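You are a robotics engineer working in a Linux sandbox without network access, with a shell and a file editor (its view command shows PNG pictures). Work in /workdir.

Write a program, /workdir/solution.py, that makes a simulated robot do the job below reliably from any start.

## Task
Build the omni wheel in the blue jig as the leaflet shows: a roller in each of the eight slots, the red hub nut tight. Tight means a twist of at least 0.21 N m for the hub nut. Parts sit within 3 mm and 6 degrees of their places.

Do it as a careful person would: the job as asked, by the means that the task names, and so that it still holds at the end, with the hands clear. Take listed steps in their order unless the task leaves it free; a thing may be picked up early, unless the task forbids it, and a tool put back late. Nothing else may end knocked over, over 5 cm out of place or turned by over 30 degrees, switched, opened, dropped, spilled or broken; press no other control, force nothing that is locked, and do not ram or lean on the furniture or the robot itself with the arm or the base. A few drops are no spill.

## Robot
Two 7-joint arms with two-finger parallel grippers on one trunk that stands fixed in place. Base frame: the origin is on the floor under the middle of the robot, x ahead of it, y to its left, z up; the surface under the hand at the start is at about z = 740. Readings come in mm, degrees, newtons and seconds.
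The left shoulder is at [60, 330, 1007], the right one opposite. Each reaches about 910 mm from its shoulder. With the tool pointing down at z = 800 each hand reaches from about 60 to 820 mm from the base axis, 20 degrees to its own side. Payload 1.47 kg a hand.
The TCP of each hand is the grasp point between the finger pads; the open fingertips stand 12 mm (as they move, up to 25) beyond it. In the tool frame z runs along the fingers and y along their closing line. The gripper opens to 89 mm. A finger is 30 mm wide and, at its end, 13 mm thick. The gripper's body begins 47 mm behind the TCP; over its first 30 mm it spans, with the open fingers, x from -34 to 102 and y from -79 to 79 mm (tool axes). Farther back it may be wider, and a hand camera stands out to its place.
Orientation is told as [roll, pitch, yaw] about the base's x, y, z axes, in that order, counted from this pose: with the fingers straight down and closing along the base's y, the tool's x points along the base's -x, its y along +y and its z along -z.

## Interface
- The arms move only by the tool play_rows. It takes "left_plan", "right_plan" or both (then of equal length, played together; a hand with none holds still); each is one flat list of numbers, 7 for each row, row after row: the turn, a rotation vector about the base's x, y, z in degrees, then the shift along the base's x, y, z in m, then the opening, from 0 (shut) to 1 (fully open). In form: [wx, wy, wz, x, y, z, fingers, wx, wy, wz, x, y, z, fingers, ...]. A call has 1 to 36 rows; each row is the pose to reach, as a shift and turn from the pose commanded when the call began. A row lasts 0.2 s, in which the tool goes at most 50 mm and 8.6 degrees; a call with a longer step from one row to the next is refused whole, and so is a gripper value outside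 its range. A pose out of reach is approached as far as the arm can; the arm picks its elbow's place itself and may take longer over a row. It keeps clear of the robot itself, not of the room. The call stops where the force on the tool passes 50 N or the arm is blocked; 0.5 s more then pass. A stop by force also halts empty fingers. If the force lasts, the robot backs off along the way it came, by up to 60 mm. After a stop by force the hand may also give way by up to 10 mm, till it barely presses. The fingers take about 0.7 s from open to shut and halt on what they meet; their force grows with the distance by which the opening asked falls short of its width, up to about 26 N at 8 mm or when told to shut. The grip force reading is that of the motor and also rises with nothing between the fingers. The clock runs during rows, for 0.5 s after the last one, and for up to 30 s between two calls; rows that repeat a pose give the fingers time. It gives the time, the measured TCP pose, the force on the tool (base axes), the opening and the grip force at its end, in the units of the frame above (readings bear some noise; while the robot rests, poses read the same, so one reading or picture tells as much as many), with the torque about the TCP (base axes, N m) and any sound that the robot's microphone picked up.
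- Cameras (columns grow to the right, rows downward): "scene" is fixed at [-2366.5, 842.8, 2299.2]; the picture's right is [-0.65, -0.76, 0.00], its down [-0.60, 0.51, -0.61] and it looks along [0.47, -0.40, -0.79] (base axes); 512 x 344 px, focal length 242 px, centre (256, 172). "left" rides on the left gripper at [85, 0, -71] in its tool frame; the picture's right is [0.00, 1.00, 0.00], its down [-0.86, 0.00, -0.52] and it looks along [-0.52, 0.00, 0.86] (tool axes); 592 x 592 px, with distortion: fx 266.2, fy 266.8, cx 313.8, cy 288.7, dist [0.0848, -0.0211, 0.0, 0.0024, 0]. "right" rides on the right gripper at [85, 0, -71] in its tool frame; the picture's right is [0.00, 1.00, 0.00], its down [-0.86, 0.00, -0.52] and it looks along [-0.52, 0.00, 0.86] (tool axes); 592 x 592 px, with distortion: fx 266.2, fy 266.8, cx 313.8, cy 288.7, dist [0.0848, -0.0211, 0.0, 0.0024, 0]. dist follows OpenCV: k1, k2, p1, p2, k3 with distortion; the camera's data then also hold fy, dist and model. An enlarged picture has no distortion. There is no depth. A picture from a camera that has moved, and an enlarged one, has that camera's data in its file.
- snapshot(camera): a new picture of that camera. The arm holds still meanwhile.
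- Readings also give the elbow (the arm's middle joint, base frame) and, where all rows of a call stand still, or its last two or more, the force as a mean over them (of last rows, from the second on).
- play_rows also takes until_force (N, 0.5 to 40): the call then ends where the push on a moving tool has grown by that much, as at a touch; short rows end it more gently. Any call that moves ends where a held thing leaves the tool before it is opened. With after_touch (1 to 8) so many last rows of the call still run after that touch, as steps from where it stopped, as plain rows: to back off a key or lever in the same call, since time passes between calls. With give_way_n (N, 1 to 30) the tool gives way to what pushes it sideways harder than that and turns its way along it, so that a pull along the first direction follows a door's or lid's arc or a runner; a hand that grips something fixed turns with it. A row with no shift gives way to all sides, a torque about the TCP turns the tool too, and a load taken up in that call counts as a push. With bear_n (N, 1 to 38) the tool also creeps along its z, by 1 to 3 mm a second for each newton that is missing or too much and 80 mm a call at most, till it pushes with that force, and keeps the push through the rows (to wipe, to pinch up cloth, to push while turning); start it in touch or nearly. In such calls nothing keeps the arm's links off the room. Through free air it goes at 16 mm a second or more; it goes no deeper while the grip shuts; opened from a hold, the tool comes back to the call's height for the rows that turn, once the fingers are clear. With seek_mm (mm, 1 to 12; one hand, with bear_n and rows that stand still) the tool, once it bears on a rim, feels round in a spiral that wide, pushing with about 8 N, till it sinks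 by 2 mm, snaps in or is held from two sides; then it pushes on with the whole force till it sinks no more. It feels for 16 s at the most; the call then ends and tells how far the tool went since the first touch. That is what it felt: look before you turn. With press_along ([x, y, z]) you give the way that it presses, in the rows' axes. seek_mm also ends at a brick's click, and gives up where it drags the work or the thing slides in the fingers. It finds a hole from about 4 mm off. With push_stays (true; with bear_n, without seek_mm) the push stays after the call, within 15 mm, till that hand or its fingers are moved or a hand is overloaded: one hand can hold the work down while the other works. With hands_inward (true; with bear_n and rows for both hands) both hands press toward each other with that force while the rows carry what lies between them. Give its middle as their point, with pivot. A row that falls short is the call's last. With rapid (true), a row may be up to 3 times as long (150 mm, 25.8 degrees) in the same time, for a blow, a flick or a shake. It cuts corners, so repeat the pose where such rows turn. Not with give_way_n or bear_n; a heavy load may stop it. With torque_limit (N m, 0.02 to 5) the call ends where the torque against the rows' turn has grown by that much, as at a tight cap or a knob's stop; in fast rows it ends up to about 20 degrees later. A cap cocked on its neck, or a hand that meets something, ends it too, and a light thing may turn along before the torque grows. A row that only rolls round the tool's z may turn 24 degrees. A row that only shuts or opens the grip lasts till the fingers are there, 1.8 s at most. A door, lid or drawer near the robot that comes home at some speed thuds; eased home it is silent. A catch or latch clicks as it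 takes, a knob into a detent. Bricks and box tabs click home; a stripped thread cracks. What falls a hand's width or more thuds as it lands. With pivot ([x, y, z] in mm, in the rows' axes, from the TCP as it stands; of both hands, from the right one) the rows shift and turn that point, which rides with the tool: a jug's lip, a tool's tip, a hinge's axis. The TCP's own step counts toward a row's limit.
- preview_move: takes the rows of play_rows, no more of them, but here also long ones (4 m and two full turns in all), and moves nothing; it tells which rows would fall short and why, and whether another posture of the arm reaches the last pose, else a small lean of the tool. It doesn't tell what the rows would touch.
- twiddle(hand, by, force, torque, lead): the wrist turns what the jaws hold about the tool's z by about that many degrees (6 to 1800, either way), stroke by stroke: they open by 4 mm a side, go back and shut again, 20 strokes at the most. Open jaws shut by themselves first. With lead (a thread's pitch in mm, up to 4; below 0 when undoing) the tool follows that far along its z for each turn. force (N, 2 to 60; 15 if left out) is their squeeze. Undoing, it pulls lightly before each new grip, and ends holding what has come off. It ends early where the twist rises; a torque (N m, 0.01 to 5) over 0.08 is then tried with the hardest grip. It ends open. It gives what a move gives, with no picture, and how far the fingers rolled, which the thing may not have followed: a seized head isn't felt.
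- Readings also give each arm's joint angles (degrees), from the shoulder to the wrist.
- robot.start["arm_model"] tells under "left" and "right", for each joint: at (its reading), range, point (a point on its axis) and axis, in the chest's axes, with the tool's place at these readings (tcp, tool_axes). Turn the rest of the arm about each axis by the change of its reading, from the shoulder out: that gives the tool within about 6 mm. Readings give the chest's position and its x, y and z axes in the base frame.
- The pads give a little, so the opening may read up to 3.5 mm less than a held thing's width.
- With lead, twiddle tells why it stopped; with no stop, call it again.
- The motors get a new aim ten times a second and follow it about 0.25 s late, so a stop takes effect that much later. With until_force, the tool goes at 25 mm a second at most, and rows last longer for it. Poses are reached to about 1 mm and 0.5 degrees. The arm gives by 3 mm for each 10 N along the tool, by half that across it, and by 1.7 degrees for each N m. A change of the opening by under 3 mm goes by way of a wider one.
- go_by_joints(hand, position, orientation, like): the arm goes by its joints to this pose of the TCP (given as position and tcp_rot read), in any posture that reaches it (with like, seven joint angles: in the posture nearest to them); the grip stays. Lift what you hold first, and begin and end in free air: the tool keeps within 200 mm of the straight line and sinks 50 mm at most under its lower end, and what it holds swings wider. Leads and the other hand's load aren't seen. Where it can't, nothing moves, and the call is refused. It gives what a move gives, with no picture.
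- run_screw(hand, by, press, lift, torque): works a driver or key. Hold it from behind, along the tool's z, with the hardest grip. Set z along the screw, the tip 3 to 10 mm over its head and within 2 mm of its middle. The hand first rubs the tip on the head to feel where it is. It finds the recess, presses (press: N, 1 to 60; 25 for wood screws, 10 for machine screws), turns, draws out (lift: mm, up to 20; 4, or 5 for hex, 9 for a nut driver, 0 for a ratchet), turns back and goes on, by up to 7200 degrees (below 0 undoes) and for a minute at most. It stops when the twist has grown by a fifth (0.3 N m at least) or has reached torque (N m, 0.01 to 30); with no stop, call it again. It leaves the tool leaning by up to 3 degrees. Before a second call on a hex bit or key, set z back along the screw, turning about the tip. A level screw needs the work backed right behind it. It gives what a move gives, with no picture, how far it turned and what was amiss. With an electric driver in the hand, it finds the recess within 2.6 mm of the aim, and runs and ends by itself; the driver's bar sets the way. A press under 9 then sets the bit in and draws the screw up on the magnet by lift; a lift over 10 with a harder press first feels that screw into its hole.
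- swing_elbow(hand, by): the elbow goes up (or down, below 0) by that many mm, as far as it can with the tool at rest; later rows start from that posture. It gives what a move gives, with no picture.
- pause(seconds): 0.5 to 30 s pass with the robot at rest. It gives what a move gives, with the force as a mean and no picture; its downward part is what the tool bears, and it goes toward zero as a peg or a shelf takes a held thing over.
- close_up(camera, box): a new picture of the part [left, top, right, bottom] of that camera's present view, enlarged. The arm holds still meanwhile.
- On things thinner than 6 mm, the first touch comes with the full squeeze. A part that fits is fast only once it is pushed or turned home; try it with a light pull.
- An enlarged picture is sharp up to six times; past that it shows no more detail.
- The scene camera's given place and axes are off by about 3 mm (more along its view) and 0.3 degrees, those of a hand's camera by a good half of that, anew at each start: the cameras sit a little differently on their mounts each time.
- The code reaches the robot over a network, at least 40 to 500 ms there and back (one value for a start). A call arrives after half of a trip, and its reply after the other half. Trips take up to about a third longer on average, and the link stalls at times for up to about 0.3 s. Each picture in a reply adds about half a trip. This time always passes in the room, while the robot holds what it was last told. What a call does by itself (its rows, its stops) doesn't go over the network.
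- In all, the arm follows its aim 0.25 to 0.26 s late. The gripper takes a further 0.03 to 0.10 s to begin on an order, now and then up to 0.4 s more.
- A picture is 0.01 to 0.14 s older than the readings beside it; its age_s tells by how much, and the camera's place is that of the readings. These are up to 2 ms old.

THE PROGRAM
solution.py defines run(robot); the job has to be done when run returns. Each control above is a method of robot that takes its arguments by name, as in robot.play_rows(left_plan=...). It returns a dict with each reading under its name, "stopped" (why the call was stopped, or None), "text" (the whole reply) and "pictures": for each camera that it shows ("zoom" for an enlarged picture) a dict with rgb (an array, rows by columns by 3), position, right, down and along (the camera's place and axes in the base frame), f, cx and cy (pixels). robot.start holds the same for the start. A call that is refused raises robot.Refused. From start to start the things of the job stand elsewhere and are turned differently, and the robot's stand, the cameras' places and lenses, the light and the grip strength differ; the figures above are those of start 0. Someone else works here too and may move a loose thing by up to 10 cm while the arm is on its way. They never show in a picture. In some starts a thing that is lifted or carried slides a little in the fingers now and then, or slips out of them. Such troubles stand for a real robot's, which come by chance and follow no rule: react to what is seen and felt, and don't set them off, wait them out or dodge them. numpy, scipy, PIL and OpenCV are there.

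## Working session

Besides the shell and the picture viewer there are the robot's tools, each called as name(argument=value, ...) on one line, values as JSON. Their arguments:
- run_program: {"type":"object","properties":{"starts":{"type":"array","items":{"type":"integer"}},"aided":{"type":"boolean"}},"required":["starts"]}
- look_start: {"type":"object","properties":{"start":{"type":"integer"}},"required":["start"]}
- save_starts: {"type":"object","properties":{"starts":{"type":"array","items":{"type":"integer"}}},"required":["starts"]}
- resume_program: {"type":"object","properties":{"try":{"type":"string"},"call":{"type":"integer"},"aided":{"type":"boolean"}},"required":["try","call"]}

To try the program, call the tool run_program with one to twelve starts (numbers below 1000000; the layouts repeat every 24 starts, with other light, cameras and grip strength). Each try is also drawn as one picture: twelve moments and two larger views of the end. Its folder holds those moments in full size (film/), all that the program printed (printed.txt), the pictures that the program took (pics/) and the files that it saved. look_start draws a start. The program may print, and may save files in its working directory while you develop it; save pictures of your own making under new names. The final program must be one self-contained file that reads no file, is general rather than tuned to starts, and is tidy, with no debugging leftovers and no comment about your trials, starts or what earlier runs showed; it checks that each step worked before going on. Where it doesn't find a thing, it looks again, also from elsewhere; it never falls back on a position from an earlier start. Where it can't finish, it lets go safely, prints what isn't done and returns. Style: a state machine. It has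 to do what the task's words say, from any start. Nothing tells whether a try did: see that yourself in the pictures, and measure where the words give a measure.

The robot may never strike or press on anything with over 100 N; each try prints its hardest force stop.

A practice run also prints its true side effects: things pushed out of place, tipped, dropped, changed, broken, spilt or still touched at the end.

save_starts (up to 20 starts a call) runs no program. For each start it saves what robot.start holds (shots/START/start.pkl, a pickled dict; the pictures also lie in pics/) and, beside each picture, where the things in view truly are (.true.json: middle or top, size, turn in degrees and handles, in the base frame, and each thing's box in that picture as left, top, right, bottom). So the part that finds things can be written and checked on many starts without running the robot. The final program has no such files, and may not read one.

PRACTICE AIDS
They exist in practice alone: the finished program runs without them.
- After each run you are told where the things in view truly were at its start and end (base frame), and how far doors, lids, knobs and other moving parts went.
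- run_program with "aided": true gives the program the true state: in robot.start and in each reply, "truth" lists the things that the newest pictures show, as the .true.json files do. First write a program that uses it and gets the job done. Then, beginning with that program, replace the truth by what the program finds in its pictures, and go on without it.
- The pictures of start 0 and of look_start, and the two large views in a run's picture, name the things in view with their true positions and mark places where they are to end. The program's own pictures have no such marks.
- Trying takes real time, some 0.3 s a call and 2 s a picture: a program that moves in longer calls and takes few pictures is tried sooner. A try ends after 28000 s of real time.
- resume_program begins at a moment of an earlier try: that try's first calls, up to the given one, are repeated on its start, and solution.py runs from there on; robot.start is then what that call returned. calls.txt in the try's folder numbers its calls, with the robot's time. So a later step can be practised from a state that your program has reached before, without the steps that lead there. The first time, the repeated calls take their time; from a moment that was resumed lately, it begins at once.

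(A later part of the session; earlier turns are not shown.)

```bash
cd /workdir; cat dev/p4_hand.py
```

```text
# ---------------------------------------------------------------- the arms

class Trouble(Exception):
    """A step did not work; the job takes stock and tries again."""


class Room:
    """What the hands must keep clear of: the leaflet, and the tops of the things on the bench."""
    UNKNOWN_TOP, MARGIN = TABLE + 50.0, 12.0

    def __init__(self):
        self.leaflet = None
        self.tops = self.padded_tops = np.full(BenchMap.GRID.shape[:2], TABLE + JIG_TOP + STUD_TOP - FOOT)

    def set_tops(self, tops):
        self.tops, self.padded_tops = tops, maximum_filter(tops, 11)

    def highest(self, centre, radius):
        window = BenchMap.window(centre, radius)
        near = np.linalg.norm(BenchMap.GRID[window][..., :2] - centre[:2], axis=-1) <= radius
        return self.tops[window][near].max(initial=self.UNKNOWN_TOP)

    def meets_leaflet(self, points, margin):
        if self.leaflet is None:
            return points[..., 0] > 860 + 0.3 * (points[..., 2] - TABLE) - margin
        x, y, z = np.moveaxis(to_local(self.leaflet, points), -1, 0)
        slope = np.arctan2(LEAFLET_TOP, LEAFLET_DEPTH / 2)
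        return ((x * np.sin(slope) - z * np.cos(slope) > -margin)
                & (np.abs(y) < LEAFLET_HALF + 20 + margin) & (z < LEAFLET_TOP + margin))

    def hidden_by_leaflet(self, eye, point):
        return self.leaflet is not None and self.meets_leaflet(np.linspace(eye, point[:3], 80), 0.0).any()

    def near_leaflet(self, p, width, margin):
        tips = lattice([-15, 15], [-width / 2 - 13, width / 2 + 13], [-finger_length(width)])
        return self.meets_leaflet(to_base(p, np.vstack([tips, BODY_POINTS])), margin).any()

    def lets(self, p, width, margin):
        """Whether a hand in this pose keeps a margin from the leaflet, and its body over all other things."""
        body = to_base(p, BODY_POINTS)
        over_things = np.all(body[:, 2] > self.padded_tops[BenchMap.cells(body)] + 4)
        return over_things and not self.near_leaflet(p, width, margin)

    def intrusion(self, p, width):
        """How deep the fingers would reach into the table or into things; below 0 if they are clear."""
        points = to_base(p, finger_points(width))
        return np.max(self.tops[BenchMap.cells(points)] - points[:, 2])


class Load:
    """A part in the fingers, which grip it at a width; hold is its pose in the hand's frame."""

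    def __init__(self, shape, hold, width):
        self.shape, self.hold, self.width = shape, hold, width

    def bottom(self, hand_pose):
        return self.shape.bottom(compose(hand_pose, self.hold))

    def underside(self, hand_pose):
        """The height at which the load or the fingers would meet the table."""
        return min(self.bottom(hand_pose), to_base(hand_pose, finger_points(self.width))[:, 2].min() - 0.5)

    def level_pitch(self):
        """The pitch of the hand at which the load stands upright."""
        x, y, z = self.shape.axis(self.hold)
        if abs(y) > 0.8:
            return 0.0
        return wrap(np.degrees(np.arctan2(z, x)), 180.0) if self.shape is ROLLER else -np.degrees(np.arctan2(x, z))


class Hand:
    """One arm with its gripper and camera. Yaws count on through whole turns of the wrist."""
    OPEN = 89.0
    SPAN, WRIST_ASIDE, WRIST_BACK = 648.8, 76.0, 246.8
    CLEAR_HEIGHT = TABLE + 92.0
    POSTURE = [20.0, 0.0, 0.0, 100.0, 0.0, 70.0, -150.0]

    def __init__(self, robot, name, room):
        self.robot, self.name, self.room = robot, name, room
        self.side = 1 if name == "left" else -1
        self.shoulder = np.add(robot.start["arm_model"][name]["point"][0], robot.start["chest position"])
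        self.lens = robot.start["pictures"][name]
        self.mount, self.jig, self.load = np.zeros(6), None, None
        self.read(robot.start)
        self.rebase()
        self.opening = min(self.OPEN, self.width + 0.5)
        self.eye = to_local(self.pose, self.lens["position"])
        self.eye_axes = axes_of(self.pose).T @ np.c_[self.lens["right"], self.lens["down"], self.lens["along"]]

    # ---- readings

    def read(self, reply):
        self.reply = reply
        self.width = reply[self.name + "_width"]
        self.force = np.array(reply[self.name + "_contact_force"])
        p = pose(*reply[self.name + "_position"], *reply[self.name + "_tcp_rot"])
        twist = reply[self.name + "_joint angles"][6] + 180
        p[5] += 360 * round((self.bearing(p) + self.side * twist - p[5]) / 360)
        self.pose = p

    def rebase(self):
        """Takes the measured pose as the one last commanded."""
        self.aim, self.doubt = self.pose.copy(), 0.25

    # ---- reach

    def bearing(self, p):
        return np.degrees(np.arctan2(p[1] - self.shoulder[1], p[0] - self.shoulder[0]))

    def twist(self, p):
        """How far the wrist is from the end of its turn, from 0 to 360."""
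        return (self.side * (p[5] - self.bearing(p))) % 360

    def wound(self, p):
        return np.r_[p[:5], self.bearing(p) + self.side * self.twist(p)]

    def slack(self, p):
        """How much farther the arm could stretch in this pose."""
        x, y, z = to_local(p, self.shoulder)
        return self.SPAN - np.hypot(np.hypot(x, y) - self.WRIST_ASIDE, z - self.WRIST_BACK)

    def can_take(self, p, width, slack=6.0, margin=Room.MARGIN):
        return self.slack(p) > slack and 20 < self.twist(p) < 340 and self.room.lets(p, width, margin)

    # ---- moving

    def play(self, poses, **options):
        """Plays rows through the poses. Returns why the call was stopped, or None."""
        rows, start = [], axes_of(self.aim).T
        for p in poses:
            turn = Rotation.from_matrix(axes_of(p) @ start).as_rotvec(degrees=True)
            rows += [*turn, *(p[:3] - self.aim[:3]) / 1000, self.opening / self.OPEN]
        reply = self.robot.play_rows(**{self.name + "_plan": [float(v) for v in rows]}, **options)
        self.doubt += (0.006 * np.abs(poses[-1] - self.aim).max()) ** 2
        self.read(reply)
        error = self.pose - poses[-1]
        error[3:] = wrap(error[3:])
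        trace(self, poses[-1], error, reply, options)  # DBG
        if reply["stopped"] or "bear_n" in options or np.abs(error).max() > 3.5:
            self.rebase()
        else:
            trust = self.doubt / (self.doubt + 0.12)
            self.aim, self.doubt = poses[-1] + trust * error, self.doubt * (1 - trust) + 0.005
        return reply["stopped"]

    def follow(self, path, pace=36.0):
        """Runs along a path of poses in free air, easing in and out."""
        steps = np.abs(np.diff(path, axis=0))
        cost = np.maximum(np.linalg.norm(steps[:, :3], axis=1) / pace, steps[:, 3:].sum(axis=1) / 8.0)
        marks = np.r_[0, np.cumsum(cost + 1e-6)]
        legs = int(np.ceil(max(marks[-1] / 30, steps[:, 3:].sum() / 170, 1)))
        turned = np.r_[0, np.cumsum(cost / 30 + steps[:, 3:].sum(axis=1) / 170 + 1e-6)]
        while np.diff(np.interp(np.linspace(0, turned[-1], legs + 1), turned, marks)).max() > 30:
            legs += 1
        ends = np.interp(np.linspace(0, turned[-1], legs + 1), turned, marks)
        for begin, end in zip(ends, ends[1:]):
            speeds = np.r_[0.5, np.ones(max(0, int(np.ceil(end - begin - 1.35)))), 0.6, 0.25, 0, 0]
            at = begin + (end - begin) * np.cumsum(speeds) / speeds.sum()
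            poses = np.array([np.interp(at, marks, column) for column in path.T]).T
            stopped = self.play(poses)
            if stopped or np.abs(self.pose - poses[-1]).max() > 6:
                raise Trouble(f"the {self.name} arm did not get through: {stopped or 'it fell short'}")

    def near(self, p):
        """The same pose, with its yaw counted like the wrist's present one."""
        return np.r_[p[:5], self.aim[5] + wrap(p[5] - self.aim[5])]

    def move(self, goal, pace=36.0):
        self.follow(np.array([self.aim, self.near(goal)]), pace)

    def feel(self, goal, force=4.0, pace=2.5):
        """Moves slowly and stops at a touch. Returns whether something was touched."""
        goal = self.near(goal)
        span = max(np.linalg.norm(goal[:3] - self.aim[:3]) / pace, np.abs(goal[3:] - self.aim[3:]).sum() / 5)
        rows = np.linspace(self.aim, goal, min(33, int(span)) + 2)[1:]
        return bool(self.play(np.r_[rows, rows[-1:]], until_force=force))

    def seek(self, force):
        """Bears down on a rim and feels round it for the hole."""
        self.play(np.array([self.aim] * 3), bear_n=force, seek_mm=3.0, press_along=[0.0, 0.0, -1.0])

    def lift_needed(self, p):
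        """How far the hand must rise from a pose to pass over what is below; a load is carried low."""
        tips = to_base(p, finger_points(18.0))
        if self.load is None:
            return max(self.CLEAR_HEIGHT, self.room.highest(p, 60.0) + 10) - tips[:, 2].min()
        part = compose(p, self.load.hold)
        return 7.0 + max(self.room.highest(to_base(p, [0, 0, -25]), 28.0) - tips[:, 2].min(),
                         self.room.highest(part, self.load.shape.radius + 6) - self.load.bottom(p))

    def travel(self, goal):
        """Goes up, over everything on the bench and down to the goal, round the leaflet."""
        goal = self.wound(goal)
        if apart(self.aim, goal) < 12 and np.abs(goal[3:] - self.aim[3:]).max() < 12:
            return self.follow(np.array([self.aim, goal]))
        way = self.over_things(np.linspace(self.aim, goal, 60))
        inward = -np.array([heading(self.bearing(p)) for p in way])
        radii = np.array([apart(p, self.shoulder) for p in way])
        way[:, :3] -= np.maximum(0, np.linspace(*np.minimum(radii[[0, -1]], 560), 60) - radii)[:, None] * inward
        back = np.zeros(len(way))
        for k in range(1, len(way) - 1):
            while back[k] < 200 and not self.passes(way[k] + pose(*back[k] * inward[k])):
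                back[k] += 3
        ramp = np.minimum(1, np.minimum(np.arange(60), np.arange(60)[::-1]) / 5)
        way[:, :3] += np.maximum(back, uniform_filter1d(maximum_filter1d(back, 9), 7) * ramp)[:, None] * inward
        self.follow(np.vstack([self.aim, self.over_things(way), goal]), 30.0 if self.load else 36.0)

    def over_things(self, way):
        """A way that is raised where need be, with ramps before and after."""
        heights = way[:, 2] + [self.lift_needed(p) for p in way]
        distances = np.linalg.norm(way[:, None, :2] - way[None, :, :2], axis=-1)
        ramps = np.max(heights - 0.7 * np.maximum(distances - 10, 0), axis=1)
        return np.c_[way[:, :2], np.maximum(way[:, 2], ramps), way[:, 3:]]

    def passes(self, p):
        return self.slack(p) > 4 and not self.room.near_leaflet(p, max(self.width, self.opening), 8.0)

    def take_posture(self, p):
        """Goes, high over the bench, to a pose with the elbow up and the wrist unwound."""
        try:
            self.read(self.robot.go_by_joints(hand=self.name, position=[float(v) for v in p[:3]],
                                              orientation=[float(wrap(v)) for v in p[3:]], like=self.POSTURE))
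            self.rebase()
        except self.robot.Refused:
            self.travel(p)

    def set_opening(self, width):
        self.opening = float(np.clip(width, 0, self.OPEN))
        self.play(np.array([self.aim] * 3))

    def rise(self, height):
        self.move(raised(self.aim, height), 20.0)

    def park(self):
        self.settle()
        place = pose(*(self.shoulder + 560 * heading(38.0 * self.side))[:2], 1000.0)
        place[5] = self.bearing(place) + self.side * np.clip(self.twist(self.pose), 90, 270)
        if apart(self.pose, place) > 20:
            self.travel(place)

    def settle(self):
        """Brings the arm back to its usual posture, if it has left it, high up and away from the leaflet."""
        swing, lean, roll, _, wrist, bend = self.reply[self.name + "_joint angles"][:6]
        if -40 < swing < 95 and lean > 3 and abs(roll) < 65 and abs(wrist) < 100 and bend > -20:
            return
        bearing = self.bearing(self.aim)
        place = pose(*(self.shoulder + 460 * heading(bearing))[:2], 1020.0, yaw=bearing + 180 * self.side)
        try:
            self.travel(np.r_[place[:3], self.aim[3:]])
        except Trouble:
            if self.pose[2] < TABLE + 170:
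                raise
        self.take_posture(place)

    # ---- gripping

    def holds(self):
        return self.load is not None and -5.5 < self.width - self.load.width < 2.5

    def take(self, load, grasp, height):
        """Goes down to a grasp pose, slowly from a height, and shuts the fingers on a part."""
        part = compose(grasp, load.hold)
        slope = axes_of(part)[:, 2] if load.shape in (LOWER, UPPER) else np.array([0.0, 0.0, 1.0])
        self.move(grasp + pose(*height * slope), 12.0)
        if self.feel(grasp, 5.0, 4.0) and self.pose[2] > grasp[2] + 2.5:
            raise Trouble(f"the fingers met something on the way to the {load.shape.name}")
        self.load, load.hold = load, compose(inverse(self.pose), part)
        self.set_opening(0)
        if not self.holds():
            raise Trouble(f"the fingers did not close on the {load.shape.name}")

    def release(self, gap):
        """Opens the fingers by a gap on each side of the load."""
        self.set_opening(self.load.width + 2 * gap)
        self.load = None

    def measure_load(self, picture=None):
        """Finds in a picture how the load sits in the fingers, where it may have slid."""
        shape, hold = self.load.shape, self.load.hold
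        if not self.holds():
            raise Trouble(f"the {shape.name} has left the fingers")
        top = to_base(compose(self.pose, hold), [0, 0, shape.top])
        view = self.view_from(pose(), picture or self.close_up(top, shape.radius + 12))
        spread = [1.5, 0.4, 1.5, 1.0, 2.0, 1.0] if shape is ROLLER else [2.0, 0.6, 2.0, 2.0, 2.0, 2.0]
        found, quality = fit(view, shape, hold, spread, reaches=(2.5, 1.6, 1.0, 0.6))
        if quality < 0.75:
            tips = pose(z=5 - finger_length(self.load.width))
            spins = [pose()] if shape is ROLLER else turned(pose(), np.arange(-0.5, 0.5, 1 / 9) * shape.period)
            swung = [compose(compose(tips + pose(pitch=angle), hold - tips), spin)
                     for angle in np.arange(-18.0, 19.0, 3.0) for spin in spins]
            slides = lattice(np.arange(-10, 10.1, 1.0), [0], np.arange(-26 if shape is LOWER else -12, 6.1, 1.0))
            slid = fit(view, shape, search(view, shape, swung, slides, blur=0.7), spread)
            dbg('slid?', round(quality, 2), slid)  # DBG
            found, quality = max((found, quality), slid, key=lambda f: f[1])
        dbg('load', shape.name, hold, '->', found, round(quality, 2))  # DBG
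        keep(view, [(shape, found)], 'load')  # DBG
        if quality < 0.4:
            raise Trouble(f"the {shape.name} cannot be made out in the fingers")
        self.load.hold = found

    # ---- looking

    def view_from(self, p, picture):
        """A picture as seen with the hand in a pose; the arm's readings place it better than its own data."""
        axes = axes_of(p) @ self.eye_axes
        return View(picture, to_base(p, self.eye), axes, self.mount, [(Fingers(self.width), p)])

    def view_of(self, picture):
        view = self.view_from(self.pose.copy(), picture)
        if self.load is not None:
            view.blockers.append((self.load.shape, compose(self.pose, self.load.hold)))
        return view

    def snapshot(self):
        return self.view_of(self.robot.snapshot(camera=self.name)["pictures"][self.name])

    def close_up(self, point, half):
        """An enlarged picture that covers a ball around a point."""
        wide = self.view_from(pose(), self.lens)
        local = to_local(self.pose, point[:3])
        ring = wide.project(local + half * np.r_[wide.axes.T[:2], -wide.axes.T[:2]])
        size = wide.rgb.shape[0]
        edge = int(np.clip(np.ptp(ring, axis=0).max(), size / 6, size))
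        left, top = np.clip(ring.mean(axis=0) - edge / 2, 0, size - edge).astype(int)
        box = [int(left), int(top), int(left + edge), int(top + edge)]
        return self.robot.close_up(camera=self.name, box=box)["pictures"]["zoom"]

    def look(self, point, half):
        return self.view_of(self.close_up(point, half))

    def viewpoints(self, point, distance, slants=(6.0, 28.0)):
        """Poses from which the camera sees a point: for each yaw, the one that leans least."""
        found = []
        outward = self.bearing(point)
        for twist, slant in itertools.product(np.arange(30.0, 331.0, 30.0), slants):
            for lean in (0.0, 8.0, 16.0, 24.0, 32.0):
                axes = (Rotation.from_rotvec(-lean * heading(outward + 90), degrees=True).as_matrix()
                        @ axes_of(pose(yaw=outward + self.side * twist)))
                sight = np.array([np.sin(np.radians(slant)), 0, -np.cos(np.radians(slant))])
                p = pose_of(point[:3] - axes @ (self.eye + distance * sight), axes)
                if p[2] > TABLE + 100 and self.can_take(p, self.opening, 10.0):
                    found.append(self.wound(p))
                    break
        return found

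    def effort(self, p):
        """A rough measure of how long the way to a pose is."""
        way = self.wound(p) - self.aim
        return np.linalg.norm(way[:3]) / 36 + np.abs(way[3:]).sum() / 8

    def best_viewpoint(self, point, distance):
        """The pose from which the camera sees a point from as nearly above as the arm allows, or None."""
        def slant(p):
            eye = to_base(p, self.eye)
            return np.degrees(np.arctan2(apart(eye, point), eye[2] - point[2]))

        options = self.viewpoints(point, distance) or self.viewpoints(point, distance + 90, (6.0, 28.0, 36.0))
        return min(options, key=lambda p: slant(p) + 0.7 * self.effort(p), default=None)
```

```bash
cd /workdir; cat dev/p5_bench.py
```

```text
# ---------------------------------------------------------------- what is known of the bench

FLAT = np.array([3.0, 3.0, 0.3, 0.0, 0.0, 3.0])
LOOSE = np.array([3.0, 3.0, 2.5, 0.0, 0.0, 3.0])
FREE = np.array([3.0, 3.0, 3.0, 3.0, 3.0, 3.0])
ASKEW = np.array([5.0, 5.0, 8.0, 10.0, 10.0, 10.0])


def identify(view, shape, guess, reach, spread=FLAT, blockers=()):
    """Looks near a guess for a thing that lies level. Returns its pose and how well it matches."""
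    turns = np.arange(-6.0, 6.1, 2.0) if shape in (JIG, RACK) else np.arange(0.0, shape.period, 5.0)
    ways = [guess, guess + pose(z=NUT_TOP, roll=180.0)] if shape is NUT else [guess]
    roughs = [search(view, shape, turned(way, turns), grid_of(reach, 1.5), blockers, blur=0.9) for way in ways]
    return max((fit(view, shape, p, spread, blockers, (2.5, 1.6, 1.0, 0.6)) for p in roughs), key=lambda f: f[1])


def along_sight(eye, place, top, other_top):
    """Where a thing of another height stands, if its top is seen in the same direction."""
    share = (top - other_top) / (eye[2] - place[2] - top)
    return place + pose(*share * (place[:2] - eye[:2]))


def roller_near(view, seat, blockers, reach=2.0):
    """Looks for an upright roller near a seat. Returns its pose and how well it matches."""
    rough = search(view, ROLLER, [seat], grid_of(reach, 0.7), blockers)
    return fit(view, ROLLER, rough, [1.5, 1.5, 0.3, 1.5, 0.0, 2.0], blockers)


def lies_flat(part):
    return part[2] < TABLE + 3 and tilt_of(part) < 3


def at_rest(shape, part, eye):
    """A fitted pose, moved along the sight line onto the table or a rack if it is about there."""
    if shape is ROLLER:
        part = roller_along(part, shape.axis(part))
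    elif abs(shape.axis(part)[2]) > 0.998:
        part = pose(*part[:3], roll=180.0 * (tilt_of(part) > 90), yaw=part[5])
    gaps = [shape.bottom(part) - TABLE] + [part[2] - TABLE - RACK_AXLE] * int(shape is ROLLER and part[3] < 5)
    gap = min(gaps, key=abs)
    return part + pose(*(part[:3] - eye) * gap / (eye[2] - part[2])) if -8 < gap < 4 else part


def alike(shape, a, b):
    return np.linalg.norm(a[:3] - b[:3]) < 6 and shape.axis(a) @ shape.axis(b) > 0.97


class Bench:
    """Where the things of the job were last seen.

    wheel, cover and nut are the poses of the lower plate, the upper plate and the nut once they
    are built in; until then they are among the loose parts. Rollers are those in the racks; one
    that has strayed from there is a loose part.
    """
    SURE = {JIG: 0.6, LOWER: 0.45, UPPER: 0.5, NUT: 0.6, RACK: 0.47, ROLLER: 0.55}

    def __init__(self, room):
        self.room = room
        self.jig = self.wheel = self.cover = self.nut = self.white = None
        self.filled = set()
        self.forget()

    def forget(self):
        self.loose, self.racks, self.rollers = {}, [], []
        self.bare = np.zeros(BenchMap.GRID.shape[:2], bool)

    def seated_rollers(self):
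        return [(ROLLER, wheel_seat(self.wheel, slot)) for slot in self.filled]

    def things(self):
        known = [(JIG, self.jig), (LOWER, self.wheel), (UPPER, self.cover), (NUT, self.nut), *self.loose.items()]
        known += [(RACK, p) for p in self.racks] + [(ROLLER, p) for p in self.rollers]
        return [(shape, p) for shape, p in known if p is not None] + self.seated_rollers()

    def around(self, place):
        """The things that may hide a part at a place, but for a roller that is right there."""
        return [(shape, p) for shape, p in self.things()
                if 8.0 * (shape is ROLLER) <= np.linalg.norm(p[:3] - place[:3]) < shape.radius + 90]

    def needed(self):
        """The part that is to be built in next."""
        if self.wheel is None:
            return LOWER
        if self.cover is None:
            return ROLLER if len(self.filled) < 8 else UPPER
        return NUT if self.nut is None else None

    def lacks(self, shape):
        return {JIG: self.jig is None,
                RACK: len(self.racks) < 2 and len(self.filled) < 8,
                ROLLER: len(self.filled) + len(self.rollers) < 8,
                LOWER: self.wheel is None, UPPER: self.cover is None, NUT: self.nut is None,
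                None: False}[shape] and shape not in self.loose

    def lies_ready(self, shape):
        """Whether a loose part can be taken in the way in which it is built in."""
        part = self.loose[shape]
        if shape is not ROLLER:
            return lies_flat(part)
        return part[3] < 14 and self.room.intrusion(roller_grasp(part, roller_hold(0.0), (0, 0, 0)), 20.0) < -0.5

    def taken(self, place):
        """Whether a thing that is already known lies there."""
        offsets = [np.abs(to_local(rack, place[:3])[:2]) for rack in self.racks]
        return (any(np.all(offset < [RACK_HALF + 10, RACK_SIDE + 5]) for offset in offsets)
                or any(apart(place, p) < 25 for shape, p in self.things() if shape is not ROLLER))

    def scan(self, hand, view):
        """Checks, each in a close-up, what might be one of the lacking things in a wide view."""
        chart = BenchMap(view, 10.0)
        self.bare, self.white = self.bare | chart.bare(), chart.white
        for kinds in ((JIG,), (RACK,), (LOWER, UPPER), (NUT,)):
            for guess in chart.candidates(kinds[0]) if any(map(self.lacks, kinds)) else ():
                slant = np.degrees(np.arctan2(apart(guess, view.eye), view.eye[2] - TABLE))
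                if (not any(map(self.lacks, kinds)) or guess[0] > 920 or slant > 52 or self.taken(guess)
                        or self.room.hidden_by_leaflet(view.eye, guess)
                        or not view.in_frame(view.project(to_base(guess, kinds[0].body))).all()):
                    continue
                close = hand.look(raised(guess, kinds[0].top), kinds[0].radius + 18)
                fits = [(shape, *identify(close, shape, along_sight(view.eye, guess, kinds[0].top, shape.top),
                                          12.0, LOOSE)) for shape in kinds]
                fits = [f for f in fits if abs(f[0].bottom(f[1]) - TABLE) < 7]
                shape, found, quality = max(fits, key=lambda f: f[2], default=(kinds[0], guess, 0.0))
                dbg('scan', hand.name, shape.name, guess[:2], found, [round(f[2], 2) for f in fits])  # DBG
                keep(close, [(shape, found)], 'scan')  # DBG
                if quality > self.SURE[shape] and self.lacks(shape):
                    self.note(shape, found, close)
        self.chart_tops()

    def note(self, shape, found, view):
        place = raised(found, TABLE - shape.bottom(found))
        if shape is JIG:
            self.jig = place
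        elif shape is not RACK:
            self.loose[shape] = place
        else:
            self.racks.append(place)
            self.rollers += [rack_seat(place, index) for index in range(len(RACK_SEATS))
                             if tyre_darkness(view, rack_seat(found, index), self.white, [(RACK, found)]) > 0.5]

    def suspects(self, view, shape):
        """The places in a wide view where a part might lie askew."""
        chart = BenchMap(view, 12.0)
        chart.valid &= np.all(np.abs(chart.points[..., :2] - [703, 0]) < [212, 520], axis=-1)
        chart.valid &= ~self.room.meets_leaflet(chart.points, -8.0)
        rays = unit(chart.points - view.eye)
        for other, p in self.things():
            if other is ROLLER:
                chart.valid &= np.linalg.norm(np.cross(rays, p[:3] - view.eye), axis=-1) > ROLLER.radius + 1
        return chart.candidates(shape)

    def may_lie(self, shape, p, gap):
        """Whether a part could rest there: not inside the table or another thing, and at most a gap above one."""
        def inside(points):
            near = [other.contains(to_local(q, points)) for other, q in self.things() if apart(p, q) < 130]
            return np.any([points[:, 2] < TABLE, *near], axis=0)

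        body = to_base(p, shape.body)
        return np.mean(inside(body)) < 0.35 and (inside(body - [0, 0, gap]).any() or inside(body - [0, 0, gap / 2]).any())

    def make_out(self, view, shape, place, reach):
        """Notes a loose part if a view shows it near a place, however it lies."""
        guesses, plain = [], red_only(view) if shape is NUT else view
        for p in locate(plain, shape, place, reach):
            if len(guesses) < 14 and not any(alike(shape, p, q) for q in guesses) and self.may_lie(shape, p, 14.0):
                guesses.append(p)
        fits = [fit(plain, shape, p, ASKEW, reaches=(3.0, 2.5, 1.6, 1.0)) for p in guesses]
        fits = [(p, quality) for p, quality in fits if quality > 0.25 and self.may_lie(shape, p, 7.0)
                and (shape is not ROLLER or tyre_darkness(view, p, self.white, self.around(p)) > 0.6)]
        fits = [fit(view, shape, p, ASKEW, self.around(p)) for p, _ in sorted(fits, key=lambda f: -f[1])[:3]]
        dbg('make_out', shape.name, place[:2], [(p, round(q, 2)) for p, q in fits])  # DBG
        stash(view, shape, place, reach, self)  # DBG
        found, quality = max(fits, key=lambda f: f[1], default=(None, 0.0))
        if quality > self.SURE[shape] + 0.11 * (shape is ROLLER) and self.may_lie(shape, found, 7.0):
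            keep(view, [(shape, found)], 'made')  # DBG
            self.loose[shape] = at_rest(shape, found, view.eye)
            self.chart_tops()

    def lift(self, shape):
        """Notes that a loose part has left its place."""
        place = self.loose.pop(shape)
        if shape.bottom(place) < TABLE + 1:
            self.bare |= np.linalg.norm(BenchMap.GRID[..., :2] - place[:2], axis=-1) < shape.radius + 10
        self.chart_tops()

    def chart_tops(self):
        """Tells the room how high things stand; what is neither known nor bare counts as tall."""
        if self.jig is None:
            return
        tops = np.full(self.bare.shape, TABLE)
        for shape, p in self.things():
            window = BenchMap.window(p, 1.2 * max(shape.radius, BOARD_HALF * (shape is JIG)))
            levels = np.arange(TABLE + 0.4, p[2] + shape.height + shape.radius * np.sin(np.radians(tilt_of(p))), 1.0)
            columns = BenchMap.GRID[window][:, :, None] + lattice([0], [0], levels)
            inside = shape.contains(to_local(p, columns))
            tops[window] = np.maximum(tops[window], np.max(inside * (levels + 0.6), axis=-1))
        unknown = ~self.bare & ~maximum_filter(tops > TABLE, 7)
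        unknown = cv2.morphologyEx(unknown.astype(np.uint8), cv2.MORPH_OPEN, np.ones((9, 9)))
        self.room.set_tops(np.where(maximum_filter(unknown, 5), np.maximum(tops, Room.UNKNOWN_TOP), tops))

    def free_spots(self, radius, near):
        """Places on bare table, the nearest first."""
        free = (self.room.tops <= TABLE).astype(np.uint8)
        clearance = cv2.distanceTransform(free, cv2.DIST_L2, 5) * BenchMap.STEP
        spots = lattice(np.arange(540.0, 780.0, 12), np.arange(-480.0, 480.0, 12), [TABLE], [0], [0], [0])
        spots = spots[(clearance[BenchMap.cells(spots)] > radius) & ~self.room.meets_leaflet(spots[:, :3], radius)]
        return sorted(spots, key=lambda spot: apart(spot, near))


# ---------------------------------------------------------------- planning grasps

HOVER = 42.0
LEANS = np.arange(0.0, 37.0, 6.0)
PITCHES = np.arange(-36.0, 55.0, 9.0)


class Grasp(typing.NamedTuple):
    """A hand's pose on a part, with the part's width there and the opening to come with."""
    hand: Hand
    pose: np.ndarray
    width: float
    opening: float


def reachable(hand, p, width, margin=Room.MARGIN):
    return all(hand.can_take(raised(p, height), width, margin=margin) for height in (0.0, HOVER))


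def upright_grasp(shape, part, yaw, pitch):
    """The hand's pose on a plate or the nut; a leaning hand has the part near its lower corner."""
    side = -1.0 if pitch < 0 else 1.0
    corner = side * (15.0 if pitch == 0 else 8.0) * heading(yaw) + [0, 0, shape.grip_height]
    facing = pose(pitch=pitch, yaw=yaw)
    facing[:3] = corner - to_base(facing, [15.0 * side, 0, -finger_length(shape.grip_width)])
    return compose(pose_of(part[:3], tipped_to(axes_of(part)[:, 2])), facing)


def plan_grasp(hands, shape, part, leans, target=None):
    """The least leaning grasp of a plate or the nut; None if there is none.

    With a target, the hand must be able to set the part there, with some freedom to turn it.
    """
    width = shape.grip_width + 16
    for lean in leans:
        options = []
        for hand, pitch in itertools.product(hands, sorted({lean, -lean})):
            if target is not None and sum(reachable(hand, upright_grasp(shape, target, yaw, pitch), width)
                                          for yaw in np.arange(0.0, 360.0, 15.0)) < 7:
                continue
            for yaw in np.arange(0.0, 360.0, 10.0):
                p = upright_grasp(shape, part, yaw, pitch)
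                if reachable(hand, p, width) and (shape is not NUT or hand.room.intrusion(p, width + 3) < 0):
                    options.append(Grasp(hand, p, shape.grip_width, width))
        if options:
            return min(options, key=lambda g: g.hand.effort(g.pose) + abs(g.hand.twist(g.pose) - 180) / 8 + tilt_of(g.pose))
    return None


def small_part_grips(shape, part):
    """Yields the ways to grip a roller or the nut: the hand's pose, the width and how awkward it is."""
    axis, middle = shape.axis(part), to_base(part, [0, 0, shape.top / 2])
    for yaw in np.degrees(np.arctan2(axis[1], axis[0])) + np.arange(0.0, 360.0, 15.0):
        skew = abs(axis @ heading(yaw + 90))
        if 0.45 < skew < 0.98:
            continue
        width, depths = (shape.rim_width, (1.5, 3.0, 4.5, 7.0)) if skew < 0.5 else (shape.face_width, (-5.5, -4.0))
        for pitch, along, depth in lattice(PITCHES, np.arange(-9.0, 10.0, 3.0), depths):
            p = pose(pitch=pitch, yaw=yaw)
            p[:3] = middle - to_base(p, [along, 0, depth - finger_length(width)])
            yield p, width, 80 * skew + 10 * max(0.0, 4.5 - depth) + (abs(pitch) + abs(along)) / 4


def plan_small_grasp(hands, shape, part):
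    """A grasp of a roller or the nut, however it lies; None if there is none.

    The best is one across the rim from which the hand, by leaning, can set the part down upright.
    """
    room, options = hands[0].room, []
    for p, width, cost in small_part_grips(shape, part):
        tightness = max(room.intrusion(p, width + 3), room.intrusion(p, width + 10))
        if tightness < -0.6:
            load = Load(shape, compose(inverse(p), part), width)
            level = pose(pitch=np.clip(load.level_pitch(), *PITCHES[[0, -1]]))
            cost += (4 * abs(load.level_pitch() - level[4]) + 15 * max(0.0, load.bottom(level) - load.underside(level))
                     + abs(level[4]) / 4 + 8 * max(0.0, tightness + 1.5)
                     + 200 * room.near_leaflet(p, width + 10, Room.MARGIN))
            options += [(cost + hand.effort(p) / 4 + abs(hand.twist(p) - 180) / 30, Grasp(hand, p, width, width + 10))
                        for hand in hands]
    options.sort(key=lambda option: option[0])
    return next((grasp for _, grasp in options if reachable(grasp.hand, grasp.pose, grasp.opening, 0.0)), None)


def handiest(hand, poses):
    """Of the poses that a hand can take with its load, the most convenient; None if there is none."""
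    poses = [p for p in poses if reachable(hand, p, hand.load.width + 12)]
    return min(poses, key=lambda p: hand.effort(p) + abs(hand.twist(p) - 180) / 6, default=None)


def resting_pose(hand, spot, pitch):
    """The hand's pose, at a pitch, that sets its load down on a spot; None if there is none."""
    load, poses = hand.load, []
    for yaw in np.arange(0.0, 360.0, 15.0):
        p = pose(pitch=pitch, yaw=yaw)
        p[:2] = spot[:2] - compose(p, load.hold)[:2]
        p[2] = TABLE - load.underside(p)
        rolls_along_edge = abs(load.shape.axis(compose(p, load.hold))[1]) < 0.45
        poses += [p] if rolls_along_edge else []
    return handiest(hand, poses)


def roller_hold(lean):
    """Where in the fingers a roller must sit, so that they clear its seat at this lean."""
    shift = np.clip(lean, -8.0, 8.0)
    depth = (3.8 + (15 - abs(shift)) * np.sin(np.radians(abs(lean)))) / np.cos(np.radians(lean))
    return pose(x=shift, z=-finger_length(ROLLER.grip_width) - depth)


def roller_grasp(seat, hold, stance):
    """The hand's pose for a roller in a seat; the stance is (turn, roll, pitch)."""
    turn, roll, pitch = stance
    hand = compose(compose(pose(*seat[:3], yaw=seat[5] + turn), pose(roll=roll)), pose(pitch=pitch))
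    return compose(hand, pose(*-hold[:3]))


def roller_stances(hand, seat, lean, most_roll):
    """The gentlest stance, for each way round, in which a hand reaches a seat."""
    hold, found = roller_hold(lean), []
    tries = sorted(itertools.product(np.arange(-most_roll, most_roll + 1, 2.0), np.linspace(0, lean, 1 + int(abs(lean) / 4))),
                   key=lambda t: 5 * abs(t[0]) + abs(t[1]))
    for turn in (0.0, 180.0):
        for roll, pitch in tries:
            if reachable(hand, roller_grasp(seat, hold, (turn, roll, pitch)), 22.0):
                found.append((turn, roll, pitch))
                break
    return found


class Transfer:
    """One roller's way from where it is to a slot, with the stances at both ends."""
    LEANS = (0.0, 8.0, 12.0, 16.0, 20.0, 24.0)

    def __init__(self, hand, source, slot, lean, taking, setting):
        self.hand, self.source, self.slot = hand, source, slot
        self.hold, self.taking, self.setting = roller_hold(lean), taking, setting

    @classmethod
    def plan(cls, hand, sources, slots, wheel):
        """The easiest transfer from one of the sources to one of the slots; None if there is none."""
        for size in cls.LEANS:
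            options = []
            for lean in {size, -size}:
                ends = [(slot, stance, hand.wound(roller_grasp(wheel_seat(wheel, slot), roller_hold(lean), stance)))
                        for slot in slots for stance in roller_stances(hand, wheel_seat(wheel, slot), lean, 2)]
                for source in sources if ends else ():
                    for taking in roller_stances(hand, source, lean, 2 + 2 * int(size / 12)):
                        start = hand.wound(roller_grasp(source, roller_hold(lean), taking))
                        for slot, setting, end in ends:
                            cost = (hand.effort(start) + abs(end[5] - start[5]) / 6 - hand.side * -source[1] / 10
                                    + 6 * (abs(taking[1]) + abs(setting[1])))
                            options.append((cost, cls(hand, source, slot, lean, taking, setting)))
            if options:
                return min(options, key=lambda option: option[0])[1]
        return None
```

```bash
cd /workdir; sed -n 1,290p dev/p6_job.py
```

```text
# ---------------------------------------------------------------- the job

State = enum.Enum("State", "SURVEY CALIBRATE INSPECT SEARCH TIDY TAKE_LOWER SET_LOWER TAKE_ROLLER SET_ROLLER "
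                           "TAKE_UPPER SET_UPPER TAKE_NUT START_NUT TIGHTEN LOOSEN CHECK_NUT RECOVER LEAVE END")


class Job:
    """The state machine. Each state is a method that returns the next state."""
    MOST_VISITS = {State.SURVEY: 15, State.RECOVER: 18, State.TIDY: 16, State.CHECK_NUT: 8}
    VANTAGES = [pose(540, 170, 1080, 0, -10, 10), pose(610, 40, 1020, 0, 0, -10), pose(610, 380, 1020, 0, 0, 30),
                pose(660, 200, 980, 0, -5, 90), pose(560, 100, 980, 0, 0, 150)]
    THREAD_PITCH, TWIST, TEST_TWIST = 1.75, 0.32, 0.26

    def __init__(self, robot):
        self.robot, self.room = robot, Room()
        self.hands = [Hand(robot, name, self.room) for name in ("left", "right")]
        self.bench = Bench(self.room)
        self.hand = self.hands[0]
        self.transfer = self.lost_at = None
        self.inspected = self.tight = False
        self.failed_searches = 0

    def run(self):
        state, visits = State.SURVEY, collections.Counter()
        while state is not State.END:
            visits[state] += 1
            if visits[state] > self.MOST_VISITS.get(state, 40):
                state = State.LEAVE
            dbg('STATE', state.name, CALLS[0])  # DBG
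            try:
                self.bench.chart_tops()
                state = getattr(self, state.name.lower())()
            except (Trouble, self.robot.Refused) as trouble:
                print(f"{state.name}: {trouble}")
                dbg('TROUBLE', trouble)  # DBG
                state = State.END if state is State.LEAVE else State.RECOVER
        undone = self.undone()
        print("Not done: " + ", ".join(undone) if undone else "The wheel is built and its nut is tight.")

    def undone(self):
        bench = self.bench
        steps = [("the lower plate", bench.wheel is not None),
                 (f"{8 - len(bench.filled)} of the rollers", len(bench.filled) == 8),
                 ("the upper plate", bench.cover is not None), ("the hub nut", bench.nut is not None),
                 ("tightening the nut", self.tight)]
        return [name for name, done in steps if not done]

    def next_step(self):
        bench, shape = self.bench, self.bench.needed()
        if any(hand.jig is None for hand in self.hands):
            return State.CALIBRATE
        if shape is not ROLLER and bench.lacks(shape):
            return State.SEARCH
        if shape in bench.loose and not bench.lies_ready(shape):
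            return State.TIDY
        if bench.wheel is not None and not self.inspected:
            return State.INSPECT
        if bench.lacks(shape):
            return State.SEARCH
        return {LOWER: State.TAKE_LOWER, ROLLER: State.TAKE_ROLLER, UPPER: State.TAKE_UPPER, NUT: State.TAKE_NUT,
                None: State.LEAVE if self.tight else State.TIGHTEN}[shape]

    def use(self, hand):
        """Clears the bench for one hand."""
        for other in self.hands:
            if other is not hand:
                other.park()
        hand.settle()
        self.hand = hand
        return hand

    def nearest_hand(self, place):
        return max(self.hands, key=lambda hand: hand.slack(pose(*place[:2], TABLE + 80)) + 8 * (hand is self.hand))

    # ---- looking round

    def look_down_on(self, place, distance):
        """Brings a camera over a place. Returns its hand; None if the place is out of reach."""
        hand = self.use(self.nearest_hand(place))
        hand.opening = Hand.OPEN
        viewpoint = hand.best_viewpoint(place, distance)
        if viewpoint is None:
            return None
        hand.travel(viewpoint)
        return hand

    def look_round(self):
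        """Yields wide views of the bench from one place after another, each with its hand."""
        if self.lost_at is not None and self.look_down_on(self.lost_at, 270.0):
            yield self.hand, self.hand.snapshot()
        for vantage, hand in itertools.product(self.VANTAGES[1:] + self.VANTAGES[:1], self.hands):
            self.use(hand).opening = Hand.OPEN
            hand.travel(vantage * [1, hand.side, 1, 1, 1, hand.side])
            yield hand, hand.snapshot()

    def survey(self):
        bench = self.bench
        for hand in self.hands:
            vantage = self.VANTAGES[0] * [1, hand.side, 1, 1, 1, hand.side]
            hand.opening = Hand.OPEN
            if hand.pose[2] < TABLE + 220:
                hand.settle()
                hand.travel(vantage)
            else:
                hand.take_posture(vantage)
        views = [hand.snapshot() for hand in self.hands]
        leaflet = find_leaflet([BenchMap(view, 1.0) for view in views])
        self.room.leaflet = self.room.leaflet if leaflet is None else leaflet
        dbg('leaflet', leaflet)  # DBG
        bench.forget()
        self.inspected = False
        for hand, view in zip(self.hands, views):
            bench.scan(hand, view)
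        more = self.look_round()
        while bench.lacks(JIG):
            sight = next(more, None)
            if sight is None:
                raise Trouble("the jig is not found")
            bench.scan(*sight)
        return self.next_step()

    def calibrate(self):
        """Each hand looks at the jig from several sides, to learn how its camera is mounted."""
        jig = self.bench.jig
        hand = self.use(min((hand for hand in self.hands if hand.jig is None), key=lambda h: h.slack(raised(jig, 80))))
        top = raised(jig, JIG_TOP)
        options = hand.viewpoints(top, 175.0) or hand.viewpoints(top, 260.0)
        sightings = []
        for k in np.linspace(0, len(options) - 1, 4).astype(int) if options else ():
            hand.travel(options[k])
            view = hand.look(top, 36.0)
            found, quality = identify(view, JIG, jig, 9.0, LOOSE)
            if quality > Bench.SURE[JIG]:
                sightings.append((view, found))
        if len(sightings) < 3:
            raise Trouble(f"the {hand.name} camera does not make out the jig")
        found, mount, quality = fit_mount(sightings, JIG, jig, [5, 5, 0.05, 0, 0, 3])
        dbg('calibrate', hand.name, found, mount, quality)  # DBG
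        if quality < 0.6:
            raise Trouble(f"the {hand.name} camera's views of the jig disagree")
        hand.jig, hand.mount, self.bench.jig = found, mount, found
        return self.next_step()

    def measure_wheel(self, view, spread=FLAT):
        """Fits the lower plate in the jig, where it has some play."""
        bench, rollers = self.bench, self.bench.seated_rollers()
        guess = np.r_[bench.wheel[:2], TABLE + JIG_TOP - FOOT, 0, 0, bench.wheel[5]]
        guess = search(view, LOWER, turned(guess, np.arange(-4.5, 4.6, 1.5)), grid_of(2.0, 1.0), rollers)
        found, quality = fit(view, LOWER, guess, spread, rollers)
        dbg('wheel', self.hand.name, found, round(quality, 2))  # DBG
        keep(view, [(LOWER, found)], 'wheel')  # DBG
        if quality < 0.4 or abs(found[2] - guess[2]) > 3.0 or tilt_of(found) > 3.0:
            raise Trouble("the lower plate is not seen seated in the jig")
        bench.wheel = found

    def roller_seated(self, view, slot):
        seat = wheel_seat(self.bench.wheel, slot)
        found, quality = roller_near(view, seat, self.bench.around(seat))
        dbg('seated', slot, to_local(seat, found[:3]), wrap(found[3:] - seat[3:]), round(quality, 2))  # DBG
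        keep(view, [(ROLLER, found)], f'seated{slot}')  # DBG
        return quality > 0.55 and np.all(np.abs(to_local(seat, found[:3])[:2]) < [2.0, 2.6])

    def measure_cover(self, view):
        """Whether the upper plate lies on the lower one, slot over slot."""
        bench, target = self.bench, raised(self.bench.wheel, LOWER_TOP)
        rollers = bench.seated_rollers()
        guess = search(view, UPPER, turned(target, np.arange(-4.5, 4.6, 1.5)), grid_of(2.0, 1.0), rollers)
        found, quality = fit(view, UPPER, guess, FREE, rollers)
        dbg('cover', found, target, round(quality, 2))  # DBG
        keep(view, [(UPPER, found)], 'cover')  # DBG
        if quality < 0.45 or abs(found[2] - target[2]) > 2.0 or tilt_of(found) > 2.5:
            return False
        bench.wheel[:2], bench.cover = found[:2], found
        return True

    def inspect(self):
        """Looks at what is built so far."""
        bench, top = self.bench, raised(self.bench.wheel, LOWER_TOP)
        if not self.look_down_on(top, 170.0):
            raise Trouble("no camera can be brought over the wheel")
        view = self.hand.look(top, 62.0)
        if bench.cover is None:
            self.measure_wheel(view)
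            bench.filled = {slot for slot in range(8) if self.roller_seated(view, slot)}
        elif not self.measure_cover(view) and bench.nut is None:
            bench.cover = None
            raise Trouble("the upper plate has left its place")
        self.inspected = True
        return self.next_step()

    def examine(self, shape, place):
        """Looks from nearby whether a part lies, in whatever way, near a place."""
        place, reach = pose(*place[:2], TABLE + 20), 15 + 1.1 * shape.radius
        if not self.look_down_on(place, 140 + 2 * shape.radius):
            return
        self.bench.scan(self.hand, self.hand.snapshot())
        if self.bench.lacks(shape):
            self.bench.make_out(self.hand.look(place, reach + shape.radius), shape, place, reach)

    def search(self):
        """Looks for the next part from one place after another, and closely at all that might be it."""
        bench, shape, examined = self.bench, self.bench.needed(), []
        likely = [p for p in (self.lost_at, bench.jig) if p is not None]
        for hand, view in self.look_round():
            bench.scan(hand, view)
            places = bench.suspects(view, shape)[:5]
            for place in likely + places if shape in (LOWER, UPPER) else places + likely:
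                if bench.lacks(shape) and all(apart(place, other) > 0.8 * shape.radius for other in examined):
                    examined.append(place)
                    self.examine(shape, place)
            if not bench.lacks(shape):
                return self.next_step()
        return self.start_over(f"the {shape.name} is not found")

    def start_over(self, reason):
        """Takes stock again when a part cannot be had, but not for ever."""
        print(reason.capitalize() + ".")
        self.failed_searches += 1
        return State.SURVEY if self.failed_searches < 3 else State.LEAVE

    # ---- plates and nut

    def pick(self, shape, grasp):
        """Picks up a loose part, after a last look from just above it."""
        bench, part, hand = self.bench, self.bench.loose[shape], self.use(grasp.hand)
        flat, top = shape is not ROLLER and lies_flat(part), [0, 0, shape.top]
        hand.opening = grasp.opening
        hand.travel(raised(grasp.pose, HOVER))
        view = hand.look(to_base(part, top), shape.radius + 12)
        others = [thing for thing in bench.around(part) if thing[1] is not part]
        if flat:
            found, quality = identify(view, shape, part, 7.0, FLAT, others)
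        else:
            found, quality = fit(view, shape, part, FREE, others, (2.5, 1.6, 1.0, 0.6))
            found = at_rest(shape, found, view.eye)
        dbg('pick', shape.name, part, found, round(quality, 2))  # DBG
        keep(view, [(shape, found)], 'pick')  # DBG
        if quality < Bench.SURE[shape] - 0.1 * (not flat) or abs(tilt_of(found) - tilt_of(part)) > 90:
            raise Trouble(f"the {shape.name} is not where it was")
        goal = grasp.pose + pose(*to_base(found, top) - to_base(part, top))
        hand.take(Load(shape, compose(inverse(goal), found), grasp.width), goal, 16.0 if shape is UPPER else 28.0)
        hand.rise(15.0)
        bench.lift(shape)

    def put_down(self):
        """Sets the load on bare table, as upright as can be and where it is easy to take again."""
        hand, shape = self.hand, self.hand.load.shape
        takers = [h for h in self.hands if h.slack(raised(self.bench.jig, 110)) > 0] or self.hands
        level = np.clip(hand.load.level_pitch(), *PITCHES[[0, -1]])
        slack = 20 if abs(level - hand.load.level_pitch()) < 30 else 110
        spots = sorted(self.bench.free_spots(max(shape.radius + 6, 42.0), hand.pose),
                       key=lambda spot: max(h.slack(raised(spot, 110)) for h in takers) < slack)
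        goals = (resting_pose(hand, spot, pitch) for pitch in (level, 0.85 * level, level / 2, 0.0, level + 12, level - 12)
                 for spot in spots)
        goal = next((goal for goal in goals if goal is not None), None)
        if goal is None:
            raise Trouble(f"there is no room to set down the {shape.name}")
        hand.travel(raised(goal, 30.0))
        hand.feel(raised(goal, -8.0), 2.5, 3.0)
        place = pose(*compose(hand.pose, hand.load.hold)[:2], TABLE)
        dbg('put down', compose(hand.pose, hand.load.hold))  # DBG
        hand.release(6.0)
        hand.rise(HOVER)
        return place

    def tidy(self):
        """Moves the next part to where it stands upright and within easy reach."""
        shape = self.bench.needed()
        part = self.bench.loose[shape]
        grasp = plan_small_grasp(self.hands, shape, part) if shape.rim_width else plan_grasp(self.hands, shape, part, LEANS)
        dbg('tidy', shape.name, part, grasp and (grasp[0].name, grasp[1]))  # DBG
        if grasp is None:
            return self.start_over(f"the {shape.name} lies where the fingers cannot take it")
        self.pick(shape, grasp)
        self.hand.measure_load()
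        self.lost_at = self.put_down()
        self.examine(shape, self.lost_at)
        return self.next_step()

    def fetch(self, shape, target, leans):
        """Picks up a part with a hand that can bring it to a target. Returns whether there was one."""
        grasp = plan_grasp(self.hands, shape, self.bench.loose[shape], leans, target)
        dbg('fetch', shape.name, grasp and (grasp[0].name, grasp[1]))  # DBG
        if grasp is not None:
            self.pick(shape, grasp)
        return grasp is not None

    def lower_onto(self, target, turns, hover, entry, seeking):
        """Brings the load down on a target, turned by one of the turns. Returns how far above it that ended.
```

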